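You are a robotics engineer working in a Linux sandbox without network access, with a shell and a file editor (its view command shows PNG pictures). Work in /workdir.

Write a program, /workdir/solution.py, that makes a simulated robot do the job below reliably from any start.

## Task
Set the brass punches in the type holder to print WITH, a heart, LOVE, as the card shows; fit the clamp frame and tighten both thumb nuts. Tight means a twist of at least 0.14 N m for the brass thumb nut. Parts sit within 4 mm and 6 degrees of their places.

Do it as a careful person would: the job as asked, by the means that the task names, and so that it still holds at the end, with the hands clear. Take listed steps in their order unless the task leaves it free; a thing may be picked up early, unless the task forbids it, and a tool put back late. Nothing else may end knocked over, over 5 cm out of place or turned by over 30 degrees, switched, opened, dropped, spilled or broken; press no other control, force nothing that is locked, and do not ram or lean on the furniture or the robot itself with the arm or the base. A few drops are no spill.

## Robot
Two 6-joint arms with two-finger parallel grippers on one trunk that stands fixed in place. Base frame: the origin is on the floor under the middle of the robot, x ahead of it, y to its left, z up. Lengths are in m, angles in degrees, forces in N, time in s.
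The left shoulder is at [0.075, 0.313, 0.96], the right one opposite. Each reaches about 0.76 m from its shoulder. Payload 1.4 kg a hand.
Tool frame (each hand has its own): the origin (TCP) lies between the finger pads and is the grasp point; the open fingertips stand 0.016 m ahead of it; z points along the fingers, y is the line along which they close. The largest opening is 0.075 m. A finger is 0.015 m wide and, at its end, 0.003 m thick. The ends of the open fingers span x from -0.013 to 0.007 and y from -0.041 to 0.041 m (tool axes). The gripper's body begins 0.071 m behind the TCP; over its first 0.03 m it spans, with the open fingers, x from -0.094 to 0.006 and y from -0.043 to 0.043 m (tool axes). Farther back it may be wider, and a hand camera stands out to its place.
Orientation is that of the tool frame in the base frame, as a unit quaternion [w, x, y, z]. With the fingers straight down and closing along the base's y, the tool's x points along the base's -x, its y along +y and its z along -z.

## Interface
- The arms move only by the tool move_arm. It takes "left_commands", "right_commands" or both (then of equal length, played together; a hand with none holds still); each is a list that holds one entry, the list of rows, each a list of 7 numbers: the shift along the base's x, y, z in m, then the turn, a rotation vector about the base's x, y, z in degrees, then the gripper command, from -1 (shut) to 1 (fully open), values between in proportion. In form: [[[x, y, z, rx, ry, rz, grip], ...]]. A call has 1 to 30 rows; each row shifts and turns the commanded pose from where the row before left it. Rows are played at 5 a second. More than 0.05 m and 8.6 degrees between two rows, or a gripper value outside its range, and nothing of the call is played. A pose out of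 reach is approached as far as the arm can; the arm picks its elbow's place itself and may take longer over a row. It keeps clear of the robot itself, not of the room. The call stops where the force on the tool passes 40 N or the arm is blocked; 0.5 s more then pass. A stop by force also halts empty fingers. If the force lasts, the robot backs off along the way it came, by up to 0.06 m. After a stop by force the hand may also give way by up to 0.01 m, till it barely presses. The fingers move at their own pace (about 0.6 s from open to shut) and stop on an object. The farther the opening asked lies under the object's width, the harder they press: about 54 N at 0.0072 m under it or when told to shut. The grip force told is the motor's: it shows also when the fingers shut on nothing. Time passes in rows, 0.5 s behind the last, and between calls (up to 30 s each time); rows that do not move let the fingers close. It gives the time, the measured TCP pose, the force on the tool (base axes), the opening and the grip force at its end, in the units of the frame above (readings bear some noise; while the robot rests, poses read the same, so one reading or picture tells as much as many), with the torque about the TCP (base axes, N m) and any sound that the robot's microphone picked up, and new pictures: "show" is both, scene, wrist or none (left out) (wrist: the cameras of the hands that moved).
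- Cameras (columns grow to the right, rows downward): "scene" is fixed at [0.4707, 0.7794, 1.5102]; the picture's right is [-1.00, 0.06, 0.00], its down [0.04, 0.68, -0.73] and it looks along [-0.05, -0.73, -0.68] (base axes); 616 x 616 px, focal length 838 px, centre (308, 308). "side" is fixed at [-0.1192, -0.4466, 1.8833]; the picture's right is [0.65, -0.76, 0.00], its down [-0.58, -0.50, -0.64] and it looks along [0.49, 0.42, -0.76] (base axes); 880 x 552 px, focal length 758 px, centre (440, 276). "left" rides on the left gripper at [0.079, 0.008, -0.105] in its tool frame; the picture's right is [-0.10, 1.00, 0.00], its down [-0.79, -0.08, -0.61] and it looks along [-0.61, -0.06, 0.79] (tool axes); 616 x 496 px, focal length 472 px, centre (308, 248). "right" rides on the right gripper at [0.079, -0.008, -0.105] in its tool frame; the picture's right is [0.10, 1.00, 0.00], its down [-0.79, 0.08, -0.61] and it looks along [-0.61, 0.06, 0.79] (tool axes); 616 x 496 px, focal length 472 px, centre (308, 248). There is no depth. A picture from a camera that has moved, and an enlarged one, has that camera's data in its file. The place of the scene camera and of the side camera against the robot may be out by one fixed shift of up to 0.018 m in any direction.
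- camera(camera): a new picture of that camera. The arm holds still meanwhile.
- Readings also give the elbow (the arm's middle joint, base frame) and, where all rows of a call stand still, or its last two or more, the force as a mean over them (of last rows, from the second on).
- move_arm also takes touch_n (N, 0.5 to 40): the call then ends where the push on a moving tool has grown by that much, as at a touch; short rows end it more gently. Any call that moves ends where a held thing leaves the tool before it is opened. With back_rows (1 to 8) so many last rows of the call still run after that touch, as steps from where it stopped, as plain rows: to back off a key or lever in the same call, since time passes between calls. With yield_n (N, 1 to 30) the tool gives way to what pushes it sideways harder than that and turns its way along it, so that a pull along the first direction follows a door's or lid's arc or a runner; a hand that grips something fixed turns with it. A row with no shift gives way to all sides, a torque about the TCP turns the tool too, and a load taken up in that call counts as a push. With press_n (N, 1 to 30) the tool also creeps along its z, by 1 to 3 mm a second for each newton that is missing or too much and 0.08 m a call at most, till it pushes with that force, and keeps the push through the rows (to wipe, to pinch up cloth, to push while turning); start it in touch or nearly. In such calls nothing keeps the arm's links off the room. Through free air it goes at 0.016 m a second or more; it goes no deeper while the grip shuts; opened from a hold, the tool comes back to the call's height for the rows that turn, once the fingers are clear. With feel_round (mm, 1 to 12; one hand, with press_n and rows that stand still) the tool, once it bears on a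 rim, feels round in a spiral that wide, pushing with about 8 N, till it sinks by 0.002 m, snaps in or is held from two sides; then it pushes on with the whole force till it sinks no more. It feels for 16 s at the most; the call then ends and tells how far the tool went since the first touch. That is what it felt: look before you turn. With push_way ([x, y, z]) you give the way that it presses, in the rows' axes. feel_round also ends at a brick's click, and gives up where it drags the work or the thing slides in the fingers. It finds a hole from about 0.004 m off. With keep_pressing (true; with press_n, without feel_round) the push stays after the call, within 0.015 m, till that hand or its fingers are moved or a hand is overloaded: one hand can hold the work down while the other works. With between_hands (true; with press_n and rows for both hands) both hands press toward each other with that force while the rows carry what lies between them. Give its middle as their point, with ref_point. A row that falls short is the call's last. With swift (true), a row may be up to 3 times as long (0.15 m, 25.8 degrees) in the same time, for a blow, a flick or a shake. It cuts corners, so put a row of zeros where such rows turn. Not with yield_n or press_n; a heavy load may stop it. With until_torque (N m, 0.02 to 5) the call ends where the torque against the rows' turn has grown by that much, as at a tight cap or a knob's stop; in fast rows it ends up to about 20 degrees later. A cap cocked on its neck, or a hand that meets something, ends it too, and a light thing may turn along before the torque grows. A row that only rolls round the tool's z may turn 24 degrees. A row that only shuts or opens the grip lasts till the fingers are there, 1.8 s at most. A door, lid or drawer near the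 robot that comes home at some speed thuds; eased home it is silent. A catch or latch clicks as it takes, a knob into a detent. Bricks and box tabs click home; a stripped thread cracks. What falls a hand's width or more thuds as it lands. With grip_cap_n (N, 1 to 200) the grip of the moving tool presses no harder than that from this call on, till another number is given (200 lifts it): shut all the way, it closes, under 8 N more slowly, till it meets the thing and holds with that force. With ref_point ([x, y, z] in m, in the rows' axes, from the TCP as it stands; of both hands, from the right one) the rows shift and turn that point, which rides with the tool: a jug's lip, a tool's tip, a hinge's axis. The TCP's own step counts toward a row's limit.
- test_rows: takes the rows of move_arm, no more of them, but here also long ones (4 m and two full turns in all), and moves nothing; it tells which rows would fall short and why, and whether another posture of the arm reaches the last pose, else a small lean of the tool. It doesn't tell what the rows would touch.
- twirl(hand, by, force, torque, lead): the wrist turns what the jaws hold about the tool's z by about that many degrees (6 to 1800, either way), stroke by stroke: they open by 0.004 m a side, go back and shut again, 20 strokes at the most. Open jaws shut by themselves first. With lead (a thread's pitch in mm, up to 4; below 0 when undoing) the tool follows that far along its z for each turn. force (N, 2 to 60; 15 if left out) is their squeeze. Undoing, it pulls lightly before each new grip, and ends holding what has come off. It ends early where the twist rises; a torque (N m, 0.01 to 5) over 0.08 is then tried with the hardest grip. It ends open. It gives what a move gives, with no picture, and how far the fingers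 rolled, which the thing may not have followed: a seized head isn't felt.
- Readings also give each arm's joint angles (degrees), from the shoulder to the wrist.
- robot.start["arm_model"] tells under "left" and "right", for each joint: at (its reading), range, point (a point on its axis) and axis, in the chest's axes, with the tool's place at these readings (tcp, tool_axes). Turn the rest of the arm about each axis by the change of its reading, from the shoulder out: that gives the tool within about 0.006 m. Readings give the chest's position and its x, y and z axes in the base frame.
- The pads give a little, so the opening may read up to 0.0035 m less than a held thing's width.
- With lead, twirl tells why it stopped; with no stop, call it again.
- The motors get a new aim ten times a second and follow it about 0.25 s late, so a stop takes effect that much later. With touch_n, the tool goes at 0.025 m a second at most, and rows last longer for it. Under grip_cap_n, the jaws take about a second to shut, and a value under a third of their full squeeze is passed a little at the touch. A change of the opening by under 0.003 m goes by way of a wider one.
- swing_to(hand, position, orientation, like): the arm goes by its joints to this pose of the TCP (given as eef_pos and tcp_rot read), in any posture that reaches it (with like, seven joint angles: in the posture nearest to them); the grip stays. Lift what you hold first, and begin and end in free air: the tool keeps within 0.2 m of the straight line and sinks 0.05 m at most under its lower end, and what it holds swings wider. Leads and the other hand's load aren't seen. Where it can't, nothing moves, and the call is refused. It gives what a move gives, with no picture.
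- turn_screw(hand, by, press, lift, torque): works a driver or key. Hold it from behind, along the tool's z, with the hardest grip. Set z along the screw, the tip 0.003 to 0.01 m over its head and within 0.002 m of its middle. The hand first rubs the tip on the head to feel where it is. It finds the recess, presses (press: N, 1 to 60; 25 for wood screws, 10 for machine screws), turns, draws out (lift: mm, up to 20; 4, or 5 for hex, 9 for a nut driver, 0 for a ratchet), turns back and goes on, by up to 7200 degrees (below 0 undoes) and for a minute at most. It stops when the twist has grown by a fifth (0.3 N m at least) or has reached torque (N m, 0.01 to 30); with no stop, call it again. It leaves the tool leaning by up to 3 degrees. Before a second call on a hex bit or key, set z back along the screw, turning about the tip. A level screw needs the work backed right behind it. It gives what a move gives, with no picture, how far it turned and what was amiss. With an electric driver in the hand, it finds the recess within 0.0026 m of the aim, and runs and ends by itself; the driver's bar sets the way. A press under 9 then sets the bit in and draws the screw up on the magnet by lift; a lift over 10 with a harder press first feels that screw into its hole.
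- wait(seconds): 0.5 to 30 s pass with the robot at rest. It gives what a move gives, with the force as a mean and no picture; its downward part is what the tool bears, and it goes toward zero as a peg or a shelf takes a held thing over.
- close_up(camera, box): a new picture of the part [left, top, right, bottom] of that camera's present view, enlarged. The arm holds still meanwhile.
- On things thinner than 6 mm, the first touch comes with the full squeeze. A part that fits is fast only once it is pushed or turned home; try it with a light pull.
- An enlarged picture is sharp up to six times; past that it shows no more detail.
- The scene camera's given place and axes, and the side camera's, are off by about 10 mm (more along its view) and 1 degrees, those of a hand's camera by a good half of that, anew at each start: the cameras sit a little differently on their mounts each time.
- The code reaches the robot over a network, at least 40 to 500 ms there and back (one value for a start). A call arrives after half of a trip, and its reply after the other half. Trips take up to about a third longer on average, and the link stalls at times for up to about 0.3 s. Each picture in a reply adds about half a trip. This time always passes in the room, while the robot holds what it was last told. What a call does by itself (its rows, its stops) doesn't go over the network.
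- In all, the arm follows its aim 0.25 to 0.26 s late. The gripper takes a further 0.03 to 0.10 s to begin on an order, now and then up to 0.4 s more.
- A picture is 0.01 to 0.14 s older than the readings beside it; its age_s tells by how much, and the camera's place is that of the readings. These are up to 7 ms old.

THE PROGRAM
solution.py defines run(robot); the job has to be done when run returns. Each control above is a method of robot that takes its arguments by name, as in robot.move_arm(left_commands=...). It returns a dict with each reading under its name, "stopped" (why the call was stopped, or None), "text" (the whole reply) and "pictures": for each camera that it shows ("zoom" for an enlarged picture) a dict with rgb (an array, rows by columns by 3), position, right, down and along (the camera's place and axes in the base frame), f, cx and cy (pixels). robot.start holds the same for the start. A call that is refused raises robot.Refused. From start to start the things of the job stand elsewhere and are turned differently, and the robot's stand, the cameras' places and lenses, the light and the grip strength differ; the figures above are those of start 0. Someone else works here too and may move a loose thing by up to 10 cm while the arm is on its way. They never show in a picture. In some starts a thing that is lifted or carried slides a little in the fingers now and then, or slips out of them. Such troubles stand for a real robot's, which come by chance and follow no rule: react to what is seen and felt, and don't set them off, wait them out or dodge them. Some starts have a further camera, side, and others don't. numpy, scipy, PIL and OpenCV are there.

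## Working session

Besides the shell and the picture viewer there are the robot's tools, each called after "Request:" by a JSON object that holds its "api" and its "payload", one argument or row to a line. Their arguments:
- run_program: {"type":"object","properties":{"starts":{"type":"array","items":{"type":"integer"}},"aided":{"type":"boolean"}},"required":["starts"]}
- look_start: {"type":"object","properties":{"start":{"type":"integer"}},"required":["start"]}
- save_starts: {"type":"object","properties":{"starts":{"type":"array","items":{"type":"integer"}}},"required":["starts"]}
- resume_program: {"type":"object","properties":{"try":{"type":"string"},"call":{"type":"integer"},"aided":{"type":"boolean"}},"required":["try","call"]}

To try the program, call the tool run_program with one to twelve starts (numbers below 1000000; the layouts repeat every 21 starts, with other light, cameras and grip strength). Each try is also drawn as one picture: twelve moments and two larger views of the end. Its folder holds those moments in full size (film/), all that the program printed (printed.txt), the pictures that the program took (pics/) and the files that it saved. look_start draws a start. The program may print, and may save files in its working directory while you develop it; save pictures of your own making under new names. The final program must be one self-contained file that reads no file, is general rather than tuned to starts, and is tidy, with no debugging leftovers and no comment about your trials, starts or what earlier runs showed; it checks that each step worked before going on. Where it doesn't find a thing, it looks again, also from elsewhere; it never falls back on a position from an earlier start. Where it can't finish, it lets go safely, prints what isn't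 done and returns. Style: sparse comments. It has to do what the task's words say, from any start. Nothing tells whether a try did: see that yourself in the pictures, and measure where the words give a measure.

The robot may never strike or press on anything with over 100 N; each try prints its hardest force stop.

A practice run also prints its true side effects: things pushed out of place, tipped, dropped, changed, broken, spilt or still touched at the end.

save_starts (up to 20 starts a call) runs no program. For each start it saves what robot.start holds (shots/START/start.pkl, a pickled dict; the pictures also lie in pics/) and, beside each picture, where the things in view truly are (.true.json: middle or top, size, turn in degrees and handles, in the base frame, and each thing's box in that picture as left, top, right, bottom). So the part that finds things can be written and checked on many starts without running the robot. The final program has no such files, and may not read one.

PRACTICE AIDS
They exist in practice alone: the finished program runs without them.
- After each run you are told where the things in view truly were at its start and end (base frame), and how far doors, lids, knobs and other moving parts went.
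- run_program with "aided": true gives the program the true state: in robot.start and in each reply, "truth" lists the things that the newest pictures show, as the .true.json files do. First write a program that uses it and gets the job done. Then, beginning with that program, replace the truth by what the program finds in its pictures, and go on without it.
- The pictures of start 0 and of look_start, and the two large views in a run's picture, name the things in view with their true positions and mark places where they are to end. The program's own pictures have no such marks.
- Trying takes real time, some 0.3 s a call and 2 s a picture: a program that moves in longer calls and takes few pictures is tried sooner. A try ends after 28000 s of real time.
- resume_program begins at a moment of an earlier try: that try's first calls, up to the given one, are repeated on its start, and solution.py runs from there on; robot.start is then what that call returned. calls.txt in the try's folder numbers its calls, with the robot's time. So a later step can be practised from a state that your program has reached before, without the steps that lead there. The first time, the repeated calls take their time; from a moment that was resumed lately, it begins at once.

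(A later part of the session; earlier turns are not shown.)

```bash
cd /workdir && tail -n 6 src/b_shapes.py && head -n 28 src/c_view.py && cat src/d_map.py src/e_arm.py
```

```text
def width_of(shape):
    return np.ptp(shape.corners[:, 0])


# ---------------------------------------------------------------- pictures

def sample(image, uv, border=cv2.BORDER_REPLICATE):
    uv = uv.astype(np.float32)
    return cv2.remap(image, uv[..., 0], uv[..., 1], cv2.INTER_LINEAR, borderMode=border)


def blur(image, sigma):
    return cv2.GaussianBlur(image, (0, 0), sigma)


def ramp(value, low, high):
    return np.clip((value - low) / (high - low), 0, 1)


def table_white(rgb):
    pixels = rgb[::3, ::3].reshape(-1, 3).astype(np.float32)
    pale = pixels[np.ptp(pixels, axis=1) <= np.maximum(0.35 * pixels.max(1), np.ptp(pixels, axis=1).min())]
    return np.median(pale[pale.sum(1) >= np.percentile(pale.sum(1), 85)], 0) + 1


def camera_of(picture):
    u, _, vt = np.linalg.svd(np.c_[picture["right"], picture["down"], picture["along"]])
    return pose(picture["position"], u @ vt)


class Thing:
    def __init__(self, shape, T, floor=TABLE):
# ---------------------------------------------------------------- where the hands and the things truly are

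def gravity(points, axes, tool):
    """Rough torque of the arm's own weight on each joint; its sign also decides on which side a gear's play lies."""
    middles = np.r_[(points[:4] + points[1:5]) / 2, [points[4], points[4] + 0.09 * tool[:3, 2]]]
    weights = A([0, 12, 10, 4, 4, 6.0])
    torque = A([np.cross(weights[j:] @ (middles[j:] - points[j]), -Z) @ axes[j] for j in range(6)])
    return torque + 0.2 * np.tanh(torque / 0.03)


OFFSET, SAG, PLAY, TIP_SHIFT, CAMERA_TURN, FOOT, STRETCH = np.split(np.arange(32), [6, 12, 18, 21, 24, 30])
BACKLASH, JITTER = A([0.125, 0.04, 0.01, 0.015, 0.04, 0.02]), np.radians([0.1, 0.07, 0.07, 0.1, 0.12, 0.12])


class Map:
    """A Kalman filter over the errors of the arms and of the scene camera, and over the poses of the things."""
    FIRST, ERRORS = {"left": 0, "right": 32, "scene": 64}, 70

    def __init__(self):
        mean, spread = np.zeros((2, 32))
        mean[SAG], mean[STRETCH], mean[FOOT] = A([0, 0.8, 0, 6, 6, 0]) * MM, 2 * MM, [0, 0, 0, 0, -0.008, 0]
        spread[OFFSET], spread[SAG] = np.radians([1, 0.6, 0.6, 2.5, 2.5, 2.5]), A([0, 0.5, 0.8, 2.5, 2.5, 0]) * MM
        spread[PLAY], spread[TIP_SHIFT], spread[CAMERA_TURN], spread[STRETCH] = JITTER, 0.8 * MM, 0.005, 2 * MM
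        spread[FOOT] = [0.009, 0.009, 0.005, 0.012, 0.012, 0]
        self.P = np.diag(np.r_[spread, spread, np.repeat([0.015, 0.017], 3)] ** 2)
        self.errors, self.things = np.r_[mean, mean, np.zeros(6)], []
        self.slack = {side: np.zeros(6) for side in SHOULDER}

    def of(self, camera):
        return self.errors[self.FIRST[camera]:][:32]

    def slot(self, thing):
        return self.ERRORS + 6 * self.things.index(thing) + np.arange(6)

    def tool(self, side, read, slack=None):
        """The true pose of a hand for its reading."""
        e, q = self.of(side), joints(side, read)
        points, axes, nominal = chain(side, q)
        q += np.degrees(e[OFFSET] + e[SAG] * gravity(points, axes, nominal) + e[PLAY])
        bent = pose(e[STRETCH] @ unit(points[2:4] - points[1:3])) @ chain(
            side, q + (self.slack[side] if slack is None else slack))[2]
        return about(SHOULDER[side], nudged(np.eye(4), e[FOOT])) @ bent @ inv(nominal) @ read @ shift(*e[TIP_SHIFT])

    def reading_for(self, side, T, now):
        """The reading at which a hand will truly be at a pose, once the gears have taken up their backlash."""
        read, slack = T, self.slack[side]
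        for k in range(4):
            if k == 3:
                slack = np.clip(slack - 8 * (joints(side, read) - joints(side, now)), -BACKLASH, BACKLASH)
            read = read @ inv(self.tool(side, read, slack)) @ T
        return read

    def moved(self, side, turns):
        self.slack[side] = np.clip(self.slack[side] - turns, -BACKLASH, BACKLASH)
        keep, k = np.exp(-0.05 - abs(turns).max() / 12), self.FIRST[side] + PLAY
        self.errors[k] *= keep
        self.P[k] *= keep
        self.P[:, k] *= keep
        self.P[k, k] += (1 - keep ** 2) * JITTER ** 2

    def gradient(self, view, thing, known=True):
        """How the errors would show in the thing's pose, as the view gives it."""
        H, p, first = np.zeros((6, len(self.P))), place(thing.T), self.FIRST[view.name]
        screws = lambda points, axes: np.c_[np.cross(axes, p - points), axes].T
        slides = np.eye(6, 3)
        if view.name == "scene":
            H[:, first:first + 6] = np.c_[slides, screws(view.eye, np.eye(3))]
        else:
            points, axes, tool = chain(view.name, joints(view.name, view.hand.T))
            S = screws(points, axes)
            H[:, first:first + 32] = np.c_[
                S, S * gravity(points, axes, tool), S, slides @ tool[:3, :3], screws(place(tool), tool[:3, :3].T),
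                slides, screws(points[0], np.eye(3)), slides @ unit(points[2:4] - points[1:3]).T]
        if known:
            H[:, self.slot(thing)] = -np.eye(6)
        return H

    def freedom(self, view, T):
        """How far a thing that lies level may seem off its pose in a view."""
        H = self.gradient(view, Thing(None, T), known=False)
        return np.sqrt(np.diag(H @ self.P @ H.T)) + [0.05, 0.05, 0.0007, 0.005, 0.005, 0.2]

    def doubt(self, view, thing):
        H = self.gradient(view, thing)[:3]
        return np.sqrt(np.trace(H @ self.P @ H.T))

    def update(self, H, miss, noise, gate=np.inf):
        S = H @ self.P @ H.T + noise
        if miss @ np.linalg.solve(S, miss) > gate:
            return False
        K = np.linalg.solve(S, H @ self.P).T
        step, keep = K @ miss, np.eye(len(self.P)) - K @ H
        self.P = keep @ self.P @ keep.T + K @ noise @ K.T
        self.errors += step[:self.ERRORS]
        for thing, twist in zip(self.things, step[self.ERRORS:].reshape(-1, 6)):
            thing.T = nudged(thing.T, twist)
        return True

    def remove(self, thing):
        if thing in self.things:
            self.P = np.delete(np.delete(self.P, self.slot(thing), 0), self.slot(thing), 1)
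            self.things.remove(thing)

    def put(self, thing, T, spread=0.003):
        self.remove(thing)
        thing.T = T
        self.things.append(thing)
        self.P = np.pad(self.P, (0, 6))
        self.loosen(thing, np.repeat([spread, 20 * spread], 3))

    def loosen(self, thing, spread):
        self.P[self.slot(thing), self.slot(thing)] += np.square(spread)

    def observe(self, view, thing, fit):
        if not (thing in self.things and self.update(self.gradient(view, thing), between(fit.T, thing.T),
                                                     fit.covariance, 25)):
            self.put(thing, fit.T, 0.05)
            self.update(self.gradient(view, thing), np.zeros(6), fit.covariance)

    def settle(self, thing, floor, gate=14):
        """Uses that the thing lies on one of its faces at that height, if so it seems."""
        faces = thing.shape.hull
        face = faces[(faces[:, :3] @ thing.T[2, :3]).argmin()]
        down = thing.T[:3, :3] @ face[:3]
        H = np.zeros((3, len(self.P)))
        H[:, self.slot(thing)[2:5]] = np.eye(3)
        miss = np.r_[floor - face[3] - thing.T[2, 3], np.cross(down, -Z)[:2]]
        return self.update(H, miss, np.diag([3e-4, 4e-3, 4e-3]) ** 2, gate)


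# ---------------------------------------------------------------- arms

class Trouble(Exception):
    pass


class Slipped(Trouble):
    pass


class Arm:
    """Moves one hand between true poses."""

    def __init__(self, world, side):
        self.world, self.robot, self.map, self.side = world, world.robot, world.map, side
        self.held, self.in_hand, self.least, self.asked, self.read = None, None, 0.0, 0.075, None
        self.ahead = 0 * X
        self.note(self.robot.start)
        self.given_mount = self.mount = inv(self.read) @ camera_of(self.robot.start["pictures"][side])
        outward = np.sign(SHOULDER[side][1])
        self.home = tool_at(SHOULDER[side] + [0.2, 0.1 * outward, 0.02], 25 * outward)

    def note(self, reply):
        w, x, y, z = reply[self.side + "_tcp_rot"]
        before, self.read = self.read, pose(reply[self.side + "_eef_pos"], Rotation.from_quat([x, y, z, w]).as_matrix())
        self.opening, self.force = reply[self.side + "_opening"], A(reply[self.side + "_force"])
        if before is not None:
            self.map.moved(self.side, joints(self.side, self.read) - joints(self.side, before))
        return reply

    @property
    def pose(self):
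        return self.map.tool(self.side, self.read)

    def play(self, rows, **options):
        rows = [[*map(float, row), float(np.clip(self.asked / 0.0375 - 1, -1, 1))] for row in rows]
        for first in range(0, len(rows), 30):
            reply = self.note(self.robot.move_arm(**{self.side + "_commands": [rows[first:first + 30]]}, **options))
            if self.held and self.opening < self.least:
                raise Slipped("the %s hand lost what it held" % self.side)
            if reply["stopped"]:
                break
        return reply

    def follow(self, poses, step=0.045, rest=1, **options):
        rows, last, self.ahead = [], pose(self.ahead) @ self.read, 0 * X
        for T in poses:
            read = self.map.reading_for(self.side, T, self.read)
            d, last = between(last, read) * np.repeat([1, 180 / np.pi], 3), read
            count = int(max(norm(d[:3]) / step, norm(d[3:]) / 8.3)) + 1
            rows += [d / count] * count
        return self.play(rows + [np.zeros(6)] * rest, **options)

    def go(self, T, step=0.012, within=8, tries=6):
        """A straight move, corrected till the hand is within some mm in its axes; tells whether nothing held it up."""
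        for _ in range(tries):
            stopped = self.follow([T], step)["stopped"]
            off = between(self.pose, T)
            free = not stopped and norm(off[:3]) < 0.008
            swing = abs(off[5]) * (self.held.shape.radius if self.held else 0)
            if not free or (np.maximum(abs(off[:3] @ T[:3, :3]), swing * Y) < A(within) * MM).all():
                break
        return free

    def push(self, *shifts, step=0.003, **options):
        """Shifts the commanded pose, whatever the hand touches."""
        rows, aim = [], place(self.read) + self.ahead + sum(shifts)
        for d in shifts:
            count = int(norm(d) / step) + 1
            rows += [np.r_[d, 0, 0, 0] / count] * count
        reply = self.play(rows + [np.zeros(6)], **options)
        self.ahead = (aim - place(self.read)) * (not reply["stopped"] and not options)
        return reply

    def grip(self, opening, **options):
        self.asked = opening
        return self.play([np.zeros(6)], **options)

    def route(self, goal):
        """Poses from here to the goal, no higher than is needed to clear what stands on the table."""
        start = self.pose
        q0, q1 = joints(self.side, start), joints(self.side, goal)
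        way = norm(place(goal) - place(start))
        best = None
        for rise in (0, 0.02, 0.045, 0.08, 0.13, 0.19):
            t = np.linspace(0, 1, 3 + int(max(abs(q1 - q0).max() / 6.5, (way + 2.5 * rise) / 0.035)))[:, None]
            edge = min(0.45, rise / (way + 2.5 * rise + 1e-3) + 1e-3)
            s = ramp(t, 0.7 * edge, 1 - 0.7 * edge)
            poses = A([chain(self.side, q)[2] for q in q0 + s * (q1 - q0)])
            poses[:, :3, 3] = place(start) + s * (place(goal) - place(start)) + rise * ramp(
                np.minimum(t, 1 - t), 0, edge) * Z
            for _ in range(25):
                beyond = reach(self.side, poses[1:-1]) < min(2, reach(self.side, goal), reach(self.side, start))
                poses[1:-1, :2, 3] += 0.006 * beyond[:, None] * unit(SHOULDER[self.side] - place(poses[1:-1]))[:, :2]
            room = self.world.room_for_hand(poses, max(self.opening, self.asked), self.held, self.in_hand)
            lack = (np.minimum(0.02, min(room[0], room[-1]) + 0.1 * np.minimum(t, 1 - t)[:, 0] - 0.002) - room).max()
            if best is None or lack < best[0]:
                best = lack, [*poses[1:-1], goal]
            if lack <= 0:
                break
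        return best[1]

    def travel(self, goal):
        for _ in range(3):
            for other in self.world.arms.values():
                if other is not self and norm(place(other.pose) - place(other.home)) > 0.06:
                    other.follow(other.route(other.home))
            if not self.follow(self.route(goal))["stopped"]:
                return
            self.go(shift(z=0.02) @ self.pose)
        raise Trouble("the %s arm is blocked" % self.side)
```

```bash
cd /workdir && cat src/f_world.py
```

```text
# ---------------------------------------------------------------- finding and keeping track of things

LARGE = {BOARD: (0, range(-45, 136, 4), 0.65, 0.8), FRAME: (0.012, range(-130, -49, 3), 0.62, 0.58),
         HOLDER: (0, range(-130, -49, 3), 0.52, 0.55), CARD: (0, range(-120, -59, 4), 0.55, 0.45)}
LOOSE = np.repeat([0.004, 0.15], 3)
PINCHED, ROCKING = A([[0.003, 0.001, 0.002, 0.002, 0.1, 0.005], [0.003, 0.003, 0.003, 0.003, 0.05, 0.03]])
CELL, CORNER, CELLS = 0.005, A([0.2, -0.7]), (281, 131)


def gap_between(shape, T0, T1):
    return norm(apply(T0, shape.corners) - apply(T1, shape.corners), axis=1).max()


def small(thing):
    return thing.shape.radius < 0.03


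class World:
    def __init__(self, robot):
        self.robot, self.map = robot, Map()
        self.arms = {side: Arm(self, side) for side in SHOULDER}
        self.white, self.dull, self.rest, self.surveys, self.fitted = {}, [], None, 0, {}
        self.base, self.clamped = HOLDER, False
        self.to_edge = self.to_clutter = np.ones(CELLS, np.float32)

    @property
    def holder(self):
        return self.get(HOLDER)

    @property
    def things(self):
        """What lies loose, the frame's rest, and the parts that ride on the holder."""
        holder = self.holder
        for part, seat in self.fitted.items() if holder else ():
            part.T = holder.T @ seat
        return self.map.things + [self.rest] * bool(self.rest) + list(self.fitted) * bool(holder)

    def get(self, shape):
        return next((t for t in self.map.things if t.shape.kind is shape and (t.named or not small(t))), None)

    def aim(self, lens):
        """Gives a lens the best present estimate of its pose."""
        lens.things, arm = self.things, self.arms.get(lens.name)
        if not arm:
            lens.camera = nudged(lens.given, self.map.of("scene"))
            return lens
        tool = self.map.tool(arm.side, lens.given @ inv(arm.given_mount))
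        lens.camera = tool @ pose(R=rot(np.degrees(self.map.of(arm.side)[CAMERA_TURN]))) @ arm.mount
        lens.hand = Thing(gripper(round(lens.opening / MM, 1)), tool)
        if arm.held:
            arm.held.T = tool @ arm.in_hand
            lens.things = self.things + [arm.held]
        return lens

    def view(self, camera, whole=None, around=None, half=0.05):
        if whole is None:
            picture = self.robot.camera(camera=camera)["pictures"][camera]
        else:
            reach_px = whole.size / whole.size[0] * np.clip(half * whole.scale(around), 52, 300)
            middle = np.clip(whole.project(around), reach_px, whole.size - reach_px)
            box = [int(c) for c in (*(middle - reach_px), *(middle + reach_px))]
            picture = self.robot.close_up(camera=camera, box=box)["pictures"]["zoom"]
        view = View(picture, self.white.setdefault(camera, table_white(np.asarray(picture["rgb"]))))
        view.name, view.given = camera, view.camera
        if camera in self.arms:
            view.opening = self.arms[camera].opening
            view.mask -= view.outline([self.aim(view).hand], int(0.008 * view.f))
        return self.aim(view)

    def calibrate(self, arm):
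        """Finds where the fingertips are for the hand's camera; the brightest of several pictures shows them best."""
        inward, brightest, fits = -np.sign(SHOULDER[arm.side][1]), 0, []
        for azimuth, lean in ((25, 0), (5, 5), (15, -10), (35, 15), (-10, 0), (20, 25)):
            arm.travel(self.lookout(arm, inward * azimuth, 0.33, lean))
            picture = self.robot.camera(camera=arm.side)["pictures"][arm.side]
            brightest = np.maximum(brightest, np.asarray(picture["rgb"]))
            self.white[arm.side] = table_white(brightest)
            view = View(dict(picture, rgb=brightest), self.white[arm.side])
            view.camera = arm.given_mount
            fits.append(find_fingers(view, round(arm.opening / MM, 1)))
            if len(fits) > 1 and fits[-1].support > 0.93:
                break
        arm.mount = inv(best_of(fits).T) @ arm.given_mount

    def lookout(self, arm, azimuth, radius, lean, height=0.97):
        return tool_at(SHOULDER[arm.side] * [1, 1, 0] + rot(azimuth * Z) @ [radius, 0, height], azimuth, lean)

    def record(self, view, thing, fit):
        thing.named |= fit.letter > 0.85
        if thing.shape is NUT:
            fit.T = fit.T @ turn(Z, heading((inv(fit.T) @ thing.T)[:3, 0]))
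        self.map.observe(view, thing, fit)
        board, holder = self.get(BOARD), self.holder
        floors = [TABLE]
        if small(thing) and holder and holder.distance(place(thing.T) * [1, 1, 0] + (TABLE + 0.004) * Z) < 0:
            floors = [TABLE + POCKET_FLOOR * MM] * (thing.shape is not NUT)
        elif small(thing) and (not board or board.distance(thing.middle * [1, 1, 0] + TABLE * Z) < 0.01):
            floors = []
        if not small(thing) and thing.floor:
            self.map.settle(thing, thing.floor, np.inf)
        elif small(thing) and floors:
            self.map.settle(thing, floors[0])
        for twin in [t for t in self.map.things if small(t) and small(thing) and t is not thing]:
            if thing.distance(twin.middle) < 0 and twin.distance(thing.middle) < 0:
                self.map.remove(twin)
        if thing.shape is FRAME and thing.floor == TABLE + 0.012:
            self.rest = Thing(REST, thing.T @ shift(z=-0.012))
        self.aim(view)

    def track(self, view, thing, least=0.0):
        """Fits a known thing again near its place; tells whether it is there."""
        if thing not in self.map.things:
            return False
        radius = np.clip(2.5 * self.map.doubt(view, thing) + 0.005, 0.008, 0.06)
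        spin = 2 if not small(thing) else 8
        poses = [about(thing.middle, turn(Z, k * spin)) @ thing.T for k in (0, 1, -1, 2, -2)]
        freedom = np.repeat([0.05, 0.2], 3) if small(thing) else self.map.freedom(view, thing.T)
        fit = refit(view, thing.shape, poses, radius, thing, freedom)
        if small(thing):
            fit = polished(view, fit, thing)
            facing = thing.shape.faces(apply(inv(fit.T), view.eye)) and fit.letter
            good = believable(fit) and (not facing or fit.letter > 0.85)
        else:
            good = fit.support > max(least, LARGE[thing.shape.kind][2] - 0.05) and fit.share > 0.2
        if good:
            self.record(view, thing, fit)
        return good

    def measure(self, view, thing, nudges=(), freedom=LOOSE, axes=np.eye(3)):
        """The pose of a held or fitted part as the view shows it, or None."""
        fits = []
        for T in by_letter(view, thing.shape, thing.T, thing) + [thing.T, *nudges]:
            fits.append(Fit(view, thing.shape, T, but=thing, freedom=freedom, axes=axes))
            if fits[-1].support > 0.68 + 0.07 * small(thing) and (fits[-1].letter > 0.9 or not thing.shape.glyph):
                break
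        fit = best_of(fits)
        self.last_fit = fit
        surprise = 0.12 * (gap_between(thing.shape, fit.T, thing.T) > 0.004)
        return fit.T if fit.support > surprise + (0.4 if fit.letter > 0.85 else 0.55) else None

    def seek_missing(self, view):
        for shape in [BOARD, FRAME] * (not self.clamped) + [self.base, CARD]:
            if not self.get(shape.kind):
                self.seek_large(view, shape)

    def seek_large(self, view, shape):
        height, yaws, support, tint = LARGE[shape.kind]
        mask = view.mask
        view.mask = mask * (1 - view.outline([t for t in self.things if t.shape in (FRAME, BOARD) and shape is self.base]))
        turned = lambda p: [flat(*p[:2], yaw, TABLE + height) for yaw in yaws]
        areas = [(A([0.55, 0]), 0.42)]
        if shape is CARD:
            middles = grid(np.arange(0.45, 0.76, 0.08), np.arange(-0.56, 0.6, 0.08), [TABLE + 0.05])
            found = [search(view, [(shape, T) for T in turned(p)[::2]], p, 0.045, 0.004)[0]
                     for p in middles[view.inside(middles, 30) & (view.scale(middles) > 1100)]]
            areas = [(place(T), 0.025) for _, _, T in sorted(found, key=lambda f: -f[0])[:2]]
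        fits = [refit(view, shape, turned(p), radius, None, self.map.freedom(view, turned(p)[0])) for p, radius in areas]
        view.mask = mask
        fits = [fit for fit in fits if fit.support > support and fit.tint > tint and fit.share > 0.6]
        if fits:
            self.record(view, self.get(shape.kind) or Thing(shape, best_of(fits).T, TABLE + height), best_of(fits))

    def study(self, view, wanted):
        """Accounts for the punches and nuts in a close view; gives those that are seen."""
        visible = [t for t in self.map.things if small(t) and wanted(t.middle) and view.share(t) > 0.6]
        seen = [t for t in sorted(visible, key=lambda t: norm(t.middle - view.eye)) if self.track(view, t)]
        missing, tried = [t for t in visible if t not in seen], []
        while True:
            view.things = [t for t in view.things if t not in missing]
            spots = [p for p in view.brass_spots(self.brassy(view.things)) if wanted(p) and
                     view.inside(p, 0.016 * view.scale(p)) and all(norm(p - q) > 0.006 for q in tried)]
            if not spots:
                break
            tried.append(spots[0])
            mask = view.mask
            view.mask = mask * (1 - view.outline(self.brassy(view.things)))
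            fit = recognise(view, spots[0])
            view.mask = mask
            if not believable(fit) or abs(fit.middle[2] - TABLE - 0.02) > 0.06:
                self.dull.append(spots[0])
                continue
            thing = (fit.letter > 0.85 and self.get(fit.shape)) or self.kin(view, fit, seen)
            missing = [t for t in missing if t is not thing]
            if thing.shape is not fit.shape:
                self.map.remove(thing)
                thing.shape, thing.named = fit.shape, False
            self.record(view, thing, fit)
            seen.append(thing)
        for thing in missing:
            if view.share(thing) > 0.85 and self.gone(view, thing):
                self.map.remove(thing)
        self.aim(view)
        return seen

    def kin(self, view, fit, seen):
        """The known thing that a fit most likely stands for, or else a new one."""
        alike = [t for t in self.map.things if t not in seen and small(t) and (t.shape is NUT) == (fit.shape is NUT)
                 and not (t.named and fit.letter > 0.85)
                 and norm(t.middle - fit.middle) < 0.015 + 2 * self.map.doubt(view, t)]
        return min(alike, key=lambda t: norm(t.middle - fit.middle), default=Thing(fit.shape, fit.T))

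    def gone(self, view, thing):
        return thing in self.map.things and self.map.doubt(view, thing) < 0.008 and self.colour_on(view, thing) < 0.25

    def brassy(self, things):
        rows = [Thing(FULL_ROW, t.T) for t in things if t.shape is self.base is not HOLDER]
        return rows + [t for t in things if small(t) or t.shape is CARD]

    @staticmethod
    def colour_on(view, thing):
        area = view.outline([thing]) * view.mask
        return (getattr(view, thing.shape.colour) * area).sum() / (area.sum() + 1)

    def scan(self, camera, focus=None, radius=0.06):
        """Brings the map up to date with what a camera shows, round a focus or everywhere."""
        view = self.view(camera)
        wanted = lambda p: focus is None or norm((p - focus)[:2]) < radius
        large = [t for t in map(self.get, LARGE) if t and view.share(t) > 0.25
                 and (focus is None or t.distance(focus) < radius)]
        view.seen = [t for t in large if self.track(view, t, 0.76)]
        if focus is None:
            self.seek_missing(view)
        if focus is not None:
            close = [t for t in self.map.things if small(t) and wanted(t.middle) and view.share(t) > 0.6]
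            view.seen += [t for t in close if view.scale(t.middle) > 2200 and self.track(view, t)]
        zoomed = []
        while len(zoomed) < 12:
            doubtful = [t.middle for t in self.map.things if small(t) and t not in view.seen and view.share(t) > 0.7
                        and (focus is not None or self.colour_on(view, t) < 0.25 or self.map.doubt(view, t) > 0.006)]
            strange = [p for p in view.brass_spots(self.brassy(view.things)) if view.inside(p, 0.014 * view.scale(p))
                       and sum(norm(p - q) < 0.02 for q in self.dull) < 2 + self.surveys]
            places = [p for p in doubtful + strange if wanted(p) and view.scale(p) > 500 + 400 * (camera != "scene")
                      and all(norm(view.project(p) - q) > 0.025 * view.scale(p) for q in zoomed)]
            if not places:
                break
            zoomed.append(view.project(places[0]))
            view.seen += self.study(self.view(camera, view, places[0], 0.06), wanted)
            self.aim(view)
        for thing in (t for t in large if t not in view.seen):
            if self.track(view, thing):
                view.seen.append(thing)
            elif view.share(thing) > 0.7 and thing.shape in (self.base, FRAME):
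                self.seek_large(view, thing.shape)
        return view

    def survey(self, done=lambda: False):
        """Looks the table over with every camera, each time from slightly other places."""
        rng, views = np.random.default_rng(self.surveys), []
        for arm in self.arms.values():
            arm.travel(arm.home)
        views.append(self.scan("scene"))
        for side, inward in (("left", -1), ("right", 1)):
            for azimuth, radius, lean in ((40, 0.36, 22), (12, 0.36, 25), (-12, 0.34, 25), (-5, 0.26, 0), (40, 0.27, 0)):
                if done():
                    return views
                jitter = rng.uniform(-1, 1, 3) * [14, 0.03, 6] * (self.surveys > 0)
                self.arms[side].travel(self.lookout(self.arms[side], *A([inward * azimuth, radius, lean]) + jitter))
                views.append(self.scan(side))
        self.surveys += 1
        return views

    def chart_table(self, views):
        """Maps the bare table: its edges, and the things on it that are no part of the job."""
        cells = np.dstack([*np.meshgrid(*(CORNER[k] + CELL * np.arange(CELLS[1 - k]) for k in (0, 1))),
                           np.full(CELLS, TABLE)])
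        votes, weights = np.zeros((2, *CELLS), np.float32)
        for view in map(self.aim, views):
            clear = view.mask * (1 - view.outline(self.things, int(0.006 * view.f / (view.eye[2] - TABLE))))
            weight = sample(clear, view.project(cells), cv2.BORDER_CONSTANT) * (view.scale(cells) / 1000) ** 2
            votes += weight * sample(view.plain, view.project(cells))
            weights += weight
        bare = cv2.morphologyEx(np.uint8(votes > 0.45 * weights), cv2.MORPH_OPEN, np.ones((3, 3)))
        for thing in self.things:
            bare |= thing.distance(cells * [1, 1, 0] + thing.middle[2] * Z) < (0.014 if small(thing) else 0.024)
        _, labels, stats, _ = cv2.connectedComponentsWithStats(bare)
        table = np.zeros(CELLS, np.uint8)
        cv2.fillConvexPoly(table, cv2.convexHull(cv2.findNonZero(np.uint8(labels == 1 + stats[1:, 4].argmax()))), 1)
        self.to_edge = CELL * cv2.distanceTransform(np.pad(table, 1), cv2.DIST_L2, 5)[1:-1, 1:-1]
        clutter = cv2.morphologyEx(np.uint8((bare == 0) & (weights > 0) & (self.to_edge > 0.015)), cv2.MORPH_OPEN,
                                   np.ones((2, 2)))
        self.to_clutter = CELL * (cv2.distanceTransform(1 - clutter, cv2.DIST_L2, 5) - 1)

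    @staticmethod
    def lookup(chart, P):
        i, j = np.moveaxis(((P[..., :2] - CORNER) / CELL).round().astype(int), -1, 0)
        return chart[np.clip(j, 0, CELLS[0] - 1), np.clip(i, 0, CELLS[1] - 1)]

    def room(self, P, but=(), limit=0.03):
        """The distance from each point to the nearest thing, up to a limit."""
        room, low, high = np.full(P.shape[:-1], limit), P.reshape(-1, 3).min(0), P.reshape(-1, 3).max(0)
        for thing in self.things:
            middle, radius = thing.middle, thing.shape.radius + limit
            if thing not in but and norm(middle - np.clip(middle, low, high)) < radius:
                near = np.square(P - middle).sum(-1) < radius ** 2
                room[near] = np.minimum(room[near], thing.distance(P[near]) - 0.012 * (thing.shape is CARD))
        return room

    def room_for_hand(self, poses, opening, held=None, in_hand=None):
        skin = gripper(round(opening / MM)).skin
        if held:
            skin = np.r_[skin, apply(in_hand, held.shape.dots[0][::4])]
        P = apply(A(poses), skin)
        return np.minimum(self.room(P), P[..., 2] - TABLE).min(-1)
```

```bash
cd /workdir && cat src/g_plan.py
```

```text
# ---------------------------------------------------------------- grasps

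HOVER = 0.04
GRASP = [("pick", float, (4, 4)), ("hold", float, (4, 4)), ("width", float), ("cost", float), ("kind", int)]
TIP = A([(6, 0, 16), (-4.5, 0, 16)]) * MM
PAD = A([p for p in grid(np.arange(-27, 6.1, 1.5), [0], np.arange(-8, 16.1, 1.5)) if p[0] > 0.95 * p[2] - 20]) * MM
OUTPOSTS = np.r_[grid([-4, 6], [-18, 18], [16]), grid([-31, -12], [-23, 23], [-12]), grid([-94, -43], [-43, 0, 43], [-61]),
                 grid([62, 96], [-24, 0, 24], [-87, -125])] * MM


def tips_at(x, y, z, yaw, lean=0.0):
    """The tool with its tips over a place (in mm), their lower corner at that height."""
    T = tool_at((0, 0, 0), yaw, lean)
    corners = apply(T, TIP)
    return pose(A([x, y, z]) * MM - [*corners.mean(0)[:2], corners[:, 2].min()]) @ T


def punch_grasps(shape):
    a, grasps = width_of(shape) / 2, []
    choices = grid(np.arange(-102, 103, 6), np.arange(-9, 10, 3) * MM, np.arange(8.5, 24, 3) * MM)
    tools = tool_at(np.c_[choices[:, 1], 0 * choices[:, 1], choices[:, 2]], 0, choices[:, 0]) @ shift(-MM, 0, -0.011)
    x, _, z = np.moveaxis(apply(tools, PAD), -1, 0)
    for yaw, half, width in ((0, a, 0.018), (180, a, 0.018), (90, 0.009, 2 * a), (270, 0.009, 2 * a)):
        area = 2.25 * ((abs(x) < half) & (z > 0) & (z < 0.022)).sum(1)
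        on_flange = ((abs(x) < half + 0.0015) & (z < 0.008)).any(1) & (yaw % 180 == 0)
        grasps += [(turn(Z, yaw) @ tools[k],) * 2 + (width, 0.4 * ramp(area[k], 150, 40) + 8 * abs(choices[k, 1]),
                                                     1000 * yaw + choices[k, 0])
                   for k in np.flatnonzero((area > 40) & ~on_flange)]
    return grasps


def holder_grasps():
    """Over its whole width, or by its nearer wall with the hand leaning outward."""
    grasps = []
    for kind, (yaw, lean) in enumerate(grid([0, 180], [-24, -12, 0, 12, 24, 36])):
        grasps.append((tips_at(0, 0, 3, yaw, lean),) * 2 + (0.048, 0, kind))
        for slant in range(0, 36, 5):
            at = shift(0, -0.0185, 0.0116 - 0.007 * np.sin(np.radians(slant)))
            grasps.append((at @ turn(X, slant) @ tips_at(0, 0, 0, yaw, lean), tips_at(0, -18.7, 10.5, yaw, lean),
                           0.0105, 0.4 + abs(lean) / 40 + slant / 100, 100 + kind))
    return grasps


@functools.lru_cache(None)
def grasps_of(shape):
    if shape.kind is HOLDER:
        grasps = holder_grasps()
    elif shape is FRAME:
        choices = grid([-24, 0, 24], [0, 180], range(-24, 43, 6), [0, 5, 9])
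        grasps = [(shift(0, 0.022, MM / 2 if slant else -MM) @ turn(X, slant) @ tips_at(x if yaw else -x, -22, -1, yaw, lean),) * 2
                  + (0.044, (24 - x) / 120 + slant / 20, k) for k, (x, yaw, lean, slant) in enumerate(choices)]
    elif shape is NUT:
        grasps = [(tips_at(0, 0, 2.2, yaw, lean),) * 2 + (0.0218, 0, k)
                  for k, (yaw, lean) in enumerate(grid(range(0, 360, 20), range(-24, 43, 12)))]
    else:
        grasps = punch_grasps(shape)
    return np.rec.array(grasps, GRASP)


@functools.lru_cache(None)
def fitting_grasps(shape):
    """Upright grasps for the holder; a punch juts out past the fingers toward its neighbour."""
    if shape is NUT:
        return grasps_of(NUT)[grasps_of(NUT).hold[:, 2, 2] < -0.999]
    tool = tips_at(width_of(shape) / 2 / MM - 8.2, 0, 9.5, 180)
    flips = (0, 180) if shape in [PUNCHES[k] for k in "IHO"] else (0,)
    return np.rec.array([(turn(Z, flip) @ tool,) * 2 + (0.018, 0, -1 - flip) for flip in flips], GRASP)


def slanted(thing, grasps, angles):
    """The same grasps, also taken askew: the thing turns as the fingers shut."""
    sets = [grasps.copy() for _ in angles]
    for each, angle in zip(sets, angles):
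        each.pick = inv(thing.T) @ about(thing.middle, turn(Z, angle)) @ thing.T @ grasps.pick
        each.cost += abs(angle) / 25
    return np.concatenate(sets).view(np.recarray)


def grounded(shape, T, floor=TABLE):
    T = T.copy()
    T[..., 2, 3] += floor - apply(T, shape.corners)[..., 2].min(-1)
    return T


def clears_table(poses):
    corners = np.r_[TIP, A([(-94, 0, -61), (96, 0, -87), (96, 0, -125)]) * MM]
    return (apply(poses, corners)[..., 2] - A([1.5, 1.5, 6, 8, 8]) * MM).min(-1) > TABLE


def strain(side, poses):
    """The cost of holding the hand so: endless beyond reach or in the table."""
    margin = np.minimum(reach(side, poses), reach(side, poses @ shift(z=-HOVER)))
    cost = 0.3 * ramp(margin, 14, 0) + 0.15 * ((180 - tilt(poses)) / 45) ** 2
    return np.where((margin > 0.5) & clears_table(poses), cost, np.inf)


# ---------------------------------------------------------------- plans

Plan = collections.namedtuple("Plan", "cost arm grasp spread release")


class Planner:
    def __init__(self, world):
        self.world, self.bench = world, None
        self.failures = collections.Counter()

    def crowding(self, thing, tool, width, spread, least=0.0012):
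        """The cost of what stands near the hand as it comes to a pose and shuts."""
        way = A([tool @ shift(z=-back) for back in (0, 0.012, 0.025, HOVER)])
        P = np.r_[apply(way, gripper(round(spread / MM)).skin).reshape(-1, 3),
                  apply(tool, gripper(round(width / MM)).skin)]
        room = self.world.room(P, [thing], 0.008).min()
        return 0.6 * ramp(room, 0.007, 0) ** 2 if room > least and P[:, 2].min() > TABLE - 0.002 + least else np.inf

    def approach(self, thing, grasp, T):
        """The cost of a grasp among the neighbours, and the opening to come with."""
        body = thing.shape.solids[-1] if small(thing) else A([[0, 0, 0]])
        span = max(grasp.width, 2 * abs(apply(inv(grasp.pick), body)[:, 1]).max() * small(thing))
        return min((self.crowding(thing, T @ grasp.pick, grasp.width, span + gap) + cost, span + gap)
                   for gap, cost in ((0.012, 0), (0.007, 0.2)))

    def holds(self, arm, thing, grasps):
        """The best usable grasp of each kind, best first."""
        costs, best, tries = grasps.cost + strain(arm.side, thing.T @ grasps.pick), {}, collections.Counter()
        for k in np.argsort(costs)[:np.isfinite(costs).sum()]:
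            kind = grasps.kind[k]
            if tries[kind] < 10 and costs[k] < best.get(kind, [np.inf])[0] - 0.05:
                tries[kind] += 1
                cost, spread = self.approach(thing, grasps[k], thing.T)
                if costs[k] + cost < best.get(kind, [np.inf])[0]:
                    best[kind] = Plan(costs[k] + cost, arm, grasps[k], spread, None)
        plans = [p._replace(cost=p.cost + self.failures[thing, arm, p.grasp.kind]) for p in best.values()]
        return sorted(plans, key=lambda p: p.cost)

    def spots(self, thing):
        """Free places on the table and their costs."""
        world = self.world
        P = grid(np.arange(0.25, 0.68, 0.011), np.arange(-0.6, 0.5, 0.011), [TABLE + 0.003])
        room = np.min([world.room(P, [thing], 0.05), world.lookup(world.to_clutter, P) - 0.005,
                       world.lookup(world.to_edge, P) + 0.006, self.bench.distance(P) - 0.006], 0)
        cost = 0.5 * ramp(room, 0.045, 0.02) + 0.6 * norm(P - place(self.bench.T), axis=1)
        return P[room > 0.026], cost[room > 0.026]

    def prospects(self, thing, poses):
        """About how many moves a thing will still need from each of some poses that are alike in tilt."""
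        if tilt(poses[0]) > 45:
            grasps = grasps_of(thing.shape)
            upright = np.any([clears_table(self.rocked(thing, flat(0, 0), grasps, share) @ grasps.hold)
                              for share in (-1, 1)], 0)
            grasps = grasps[upright & clears_table(poses[0] @ grasps.hold)]
            holds = grasps.hold[np.unique(grasps.kind, return_index=True)[1]]
            return np.min([1.5 + self.awkward(thing, side, poses @ G) for side in SHOULDER for G in holds] +
                          [2.5 + 2 * poses[:, 0, 3]], 0)
        flips = (0,) if thing.named or thing.shape is NUT else (0, 180)
        beyond = np.maximum(norm((place(poses) - SHOULDER["right"])[:, :2], axis=1) - 0.45, 0)
        holds = fitting_grasps(thing.shape).hold[::1 + 3 * (thing.shape is NUT)]
        return np.mean([np.min([self.awkward(thing, "right", poses @ turn(Z, flip) @ G) for G in holds] +
                               [1.2 + 2 * beyond], 0) for flip in flips], 0)

    def awkward(self, thing, side, tools):
        """Strain, and a rough measure of crowding, for many poses of the hand."""
        costs = strain(side, tools)
        usable = np.isfinite(costs)
        if usable.any():
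            room = self.world.room(apply(tools[usable], OUTPOSTS), [thing], 0.01).min(-1)
            costs[usable] += np.where(room > 0.003, 0.3 * ramp(room, 0.01, 0.003), np.inf)
        return costs

    @staticmethod
    def rocked(thing, poses, grasps, share):
        """Poses tipped about the closing axis by a share of the angle from which the thing surely falls back."""
        axis = grasps.hold[..., :3, 1]
        half_base = np.where(abs(axis[..., 1]) > 0.5, width_of(thing.shape) / 2, 0.013)
        limit = 0.66 * np.degrees(np.arctan(half_base / 0.0103))
        return grounded(thing.shape, poses @ pose(R=rot(share * limit[..., None] * axis)))

    def shuttle(self, thing):
        """The best move of a small thing to a place from which it is easier to fit."""
        spots, costs = self.spots(thing)
        if not len(spots):
            return None
        keep = np.unique(np.r_[np.argsort(costs)[:45], np.argsort(costs)[::len(costs) // 45 + 1]])
        yaws = np.arange(0, 360, 15)
        upright = (pose(spots[keep])[:, None] @ turn(Z, yaws)).reshape(-1, 4, 4)
        faces, options = [upright], []
        if tilt(thing.T) > 65:
            faces.append(upright @ pose(R=thing.T[:3, :3]) @ pose(-thing.shape.middle))
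        holds = [plan for arm in self.world.arms.values() for plan in self.holds(
            arm, thing, slanted(thing, grasps_of(thing.shape), (0, -12, 12, -24, 24) if thing.shape.glyph else (0,)))]
        for landings in (grounded(thing.shape, face) for face in faces):
            values = self.prospects(thing, landings) + np.repeat(costs[keep], len(yaws))
            shares = (0, -0.5, 0.5, -0.75, 0.75, -1, 1) if tilt(landings[0]) < 45 < tilt(thing.T) else (0,)
            for plan, share in ((plan, share) for plan in holds for share in shares):
                if clears_table(self.rocked(thing, landings[0], plan.grasp, share) @ plan.grasp.hold):
                    poses = self.rocked(thing, landings, plan.grasp, share)
                    totals = plan.cost + values + strain(plan.arm.side, poses @ plan.grasp.hold) + 0.3 * share ** 2
                    options += [plan._replace(cost=totals[k], release=poses[k]) for k in np.argsort(totals)[:80:2]]
        return self.cheapest(thing, options)

    def cheapest(self, thing, options):
        best = None
        for plan in sorted(options, key=lambda p: p.cost)[:1500]:
            if plan.cost >= (best.cost - 0.03 if best else np.inf):
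                break
            width = plan.grasp.width
            cost = plan.cost + self.crowding(thing, plan.release @ plan.grasp.hold, width, width + 0.01)
            if cost < (best.cost if best else np.inf):
                best = plan._replace(cost=cost)
        return best

    def transfers(self, thing, goals):
        """For each goal of a large thing the cost of the best way to bring it there, and those ways."""
        holds = [plan for arm in self.world.arms.values() for plan in self.holds(arm, thing, grasps_of(thing.shape))]
        costs = [plan.cost + strain(plan.arm.side, goals @ plan.grasp.hold) for plan in holds]
        return holds, A(costs).reshape(len(holds), len(goals))

    def transfer(self, thing, goal):
        holds, costs = self.transfers(thing, goal[None])
        return self.cheapest(thing, [plan._replace(cost=cost, release=goal) for plan, (cost,) in zip(holds, costs)])

    def in_the_way(self, poses, margin=0.028):
        """The loose small things, and which of them a holder at each pose would crowd."""
        loose = [t for t in self.world.map.things if small(t)]
        local = apply(inv(poses), A([t.middle for t in loose]).reshape(-1, 3))
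        return loose, norm(np.maximum(abs(local[..., :2]) - [0.113, 0.024], 0), axis=-1) < margin

    def choose_bench(self):
        """Picks the place where the holder is worked on: in upright reach of the right hand."""
        world, holder, frame = self.world, self.world.holder, self.world.get(FRAME)
        choices = grid(np.arange(0.26, 0.56, 0.006), np.arange(-0.56, 0.05, 0.012), range(-114, -65, 6))
        poses = np.r_[[holder.T], pose(np.c_[choices[:, :2], np.full(len(choices), TABLE)]) @ turn(Z, choices[:, 2])]
        cost = np.where(np.arange(len(poses)) == 0, -1.0, abs(heading(poses[:, :3, 0]) + 90) / 120) - poses[:, 1, 3]
        for x, yaw in ((-62, 180), (62, 180), *grid([-STUD, STUD], [90, 30, 150])):
            tools = poses @ tips_at(x, 0, 20, 0) @ turn(Z, -yaw)
            cost += strain("right", tools) / 3
        keep = np.isfinite(cost)
        poses, cost = poses[keep], cost[keep]
        rim_points = apply(poses, dotted(rim(113, 24, 3), 12)[0])
        movable = [t for t in world.things if small(t) or t is holder]
        room = np.minimum(world.room(rim_points, movable, 0.04), world.lookup(world.to_clutter, rim_points)).min(1)
        edge = world.lookup(world.to_edge, rim_points * 0.8 + 0.2 * place(poses)[:, None]).min(1)
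        sweep = apply(poses, np.concatenate([circle(x, 103, 98, 24) for x in (-STUD, STUD)]) * MM)
        cost += 1.5 * ramp(room, 0.025, 0.008) + 2 * ramp(room, 0.01, 0.004) + ramp(edge, 0.03, 0.005) + 0.7 * self.in_the_way(poses)[1].sum(1)
        cost += np.where((room > 0.004) & (edge > 0.006) & (world.room(sweep).min(1) > 0), 0, np.inf)
        order = np.argsort(cost)[:min(600, np.isfinite(cost).sum())]
        poses, cost = poses[order], cost[order]
        moved = norm(place(poses) - place(holder.T), axis=1) > 1e-6
        cost += moved * np.minimum(self.transfers(holder, poses)[1].min(0, initial=5), 5)
        if frame:
            cost += np.minimum(self.transfers(frame, poses @ shift(z=0.02))[1].min(0, initial=5), 5)
        if not len(poses):
            raise Trouble("there is no room for the holder within reach")
        self.bench = Thing(HOLDER, poses[cost.argmin()])
        return cost.min()
```

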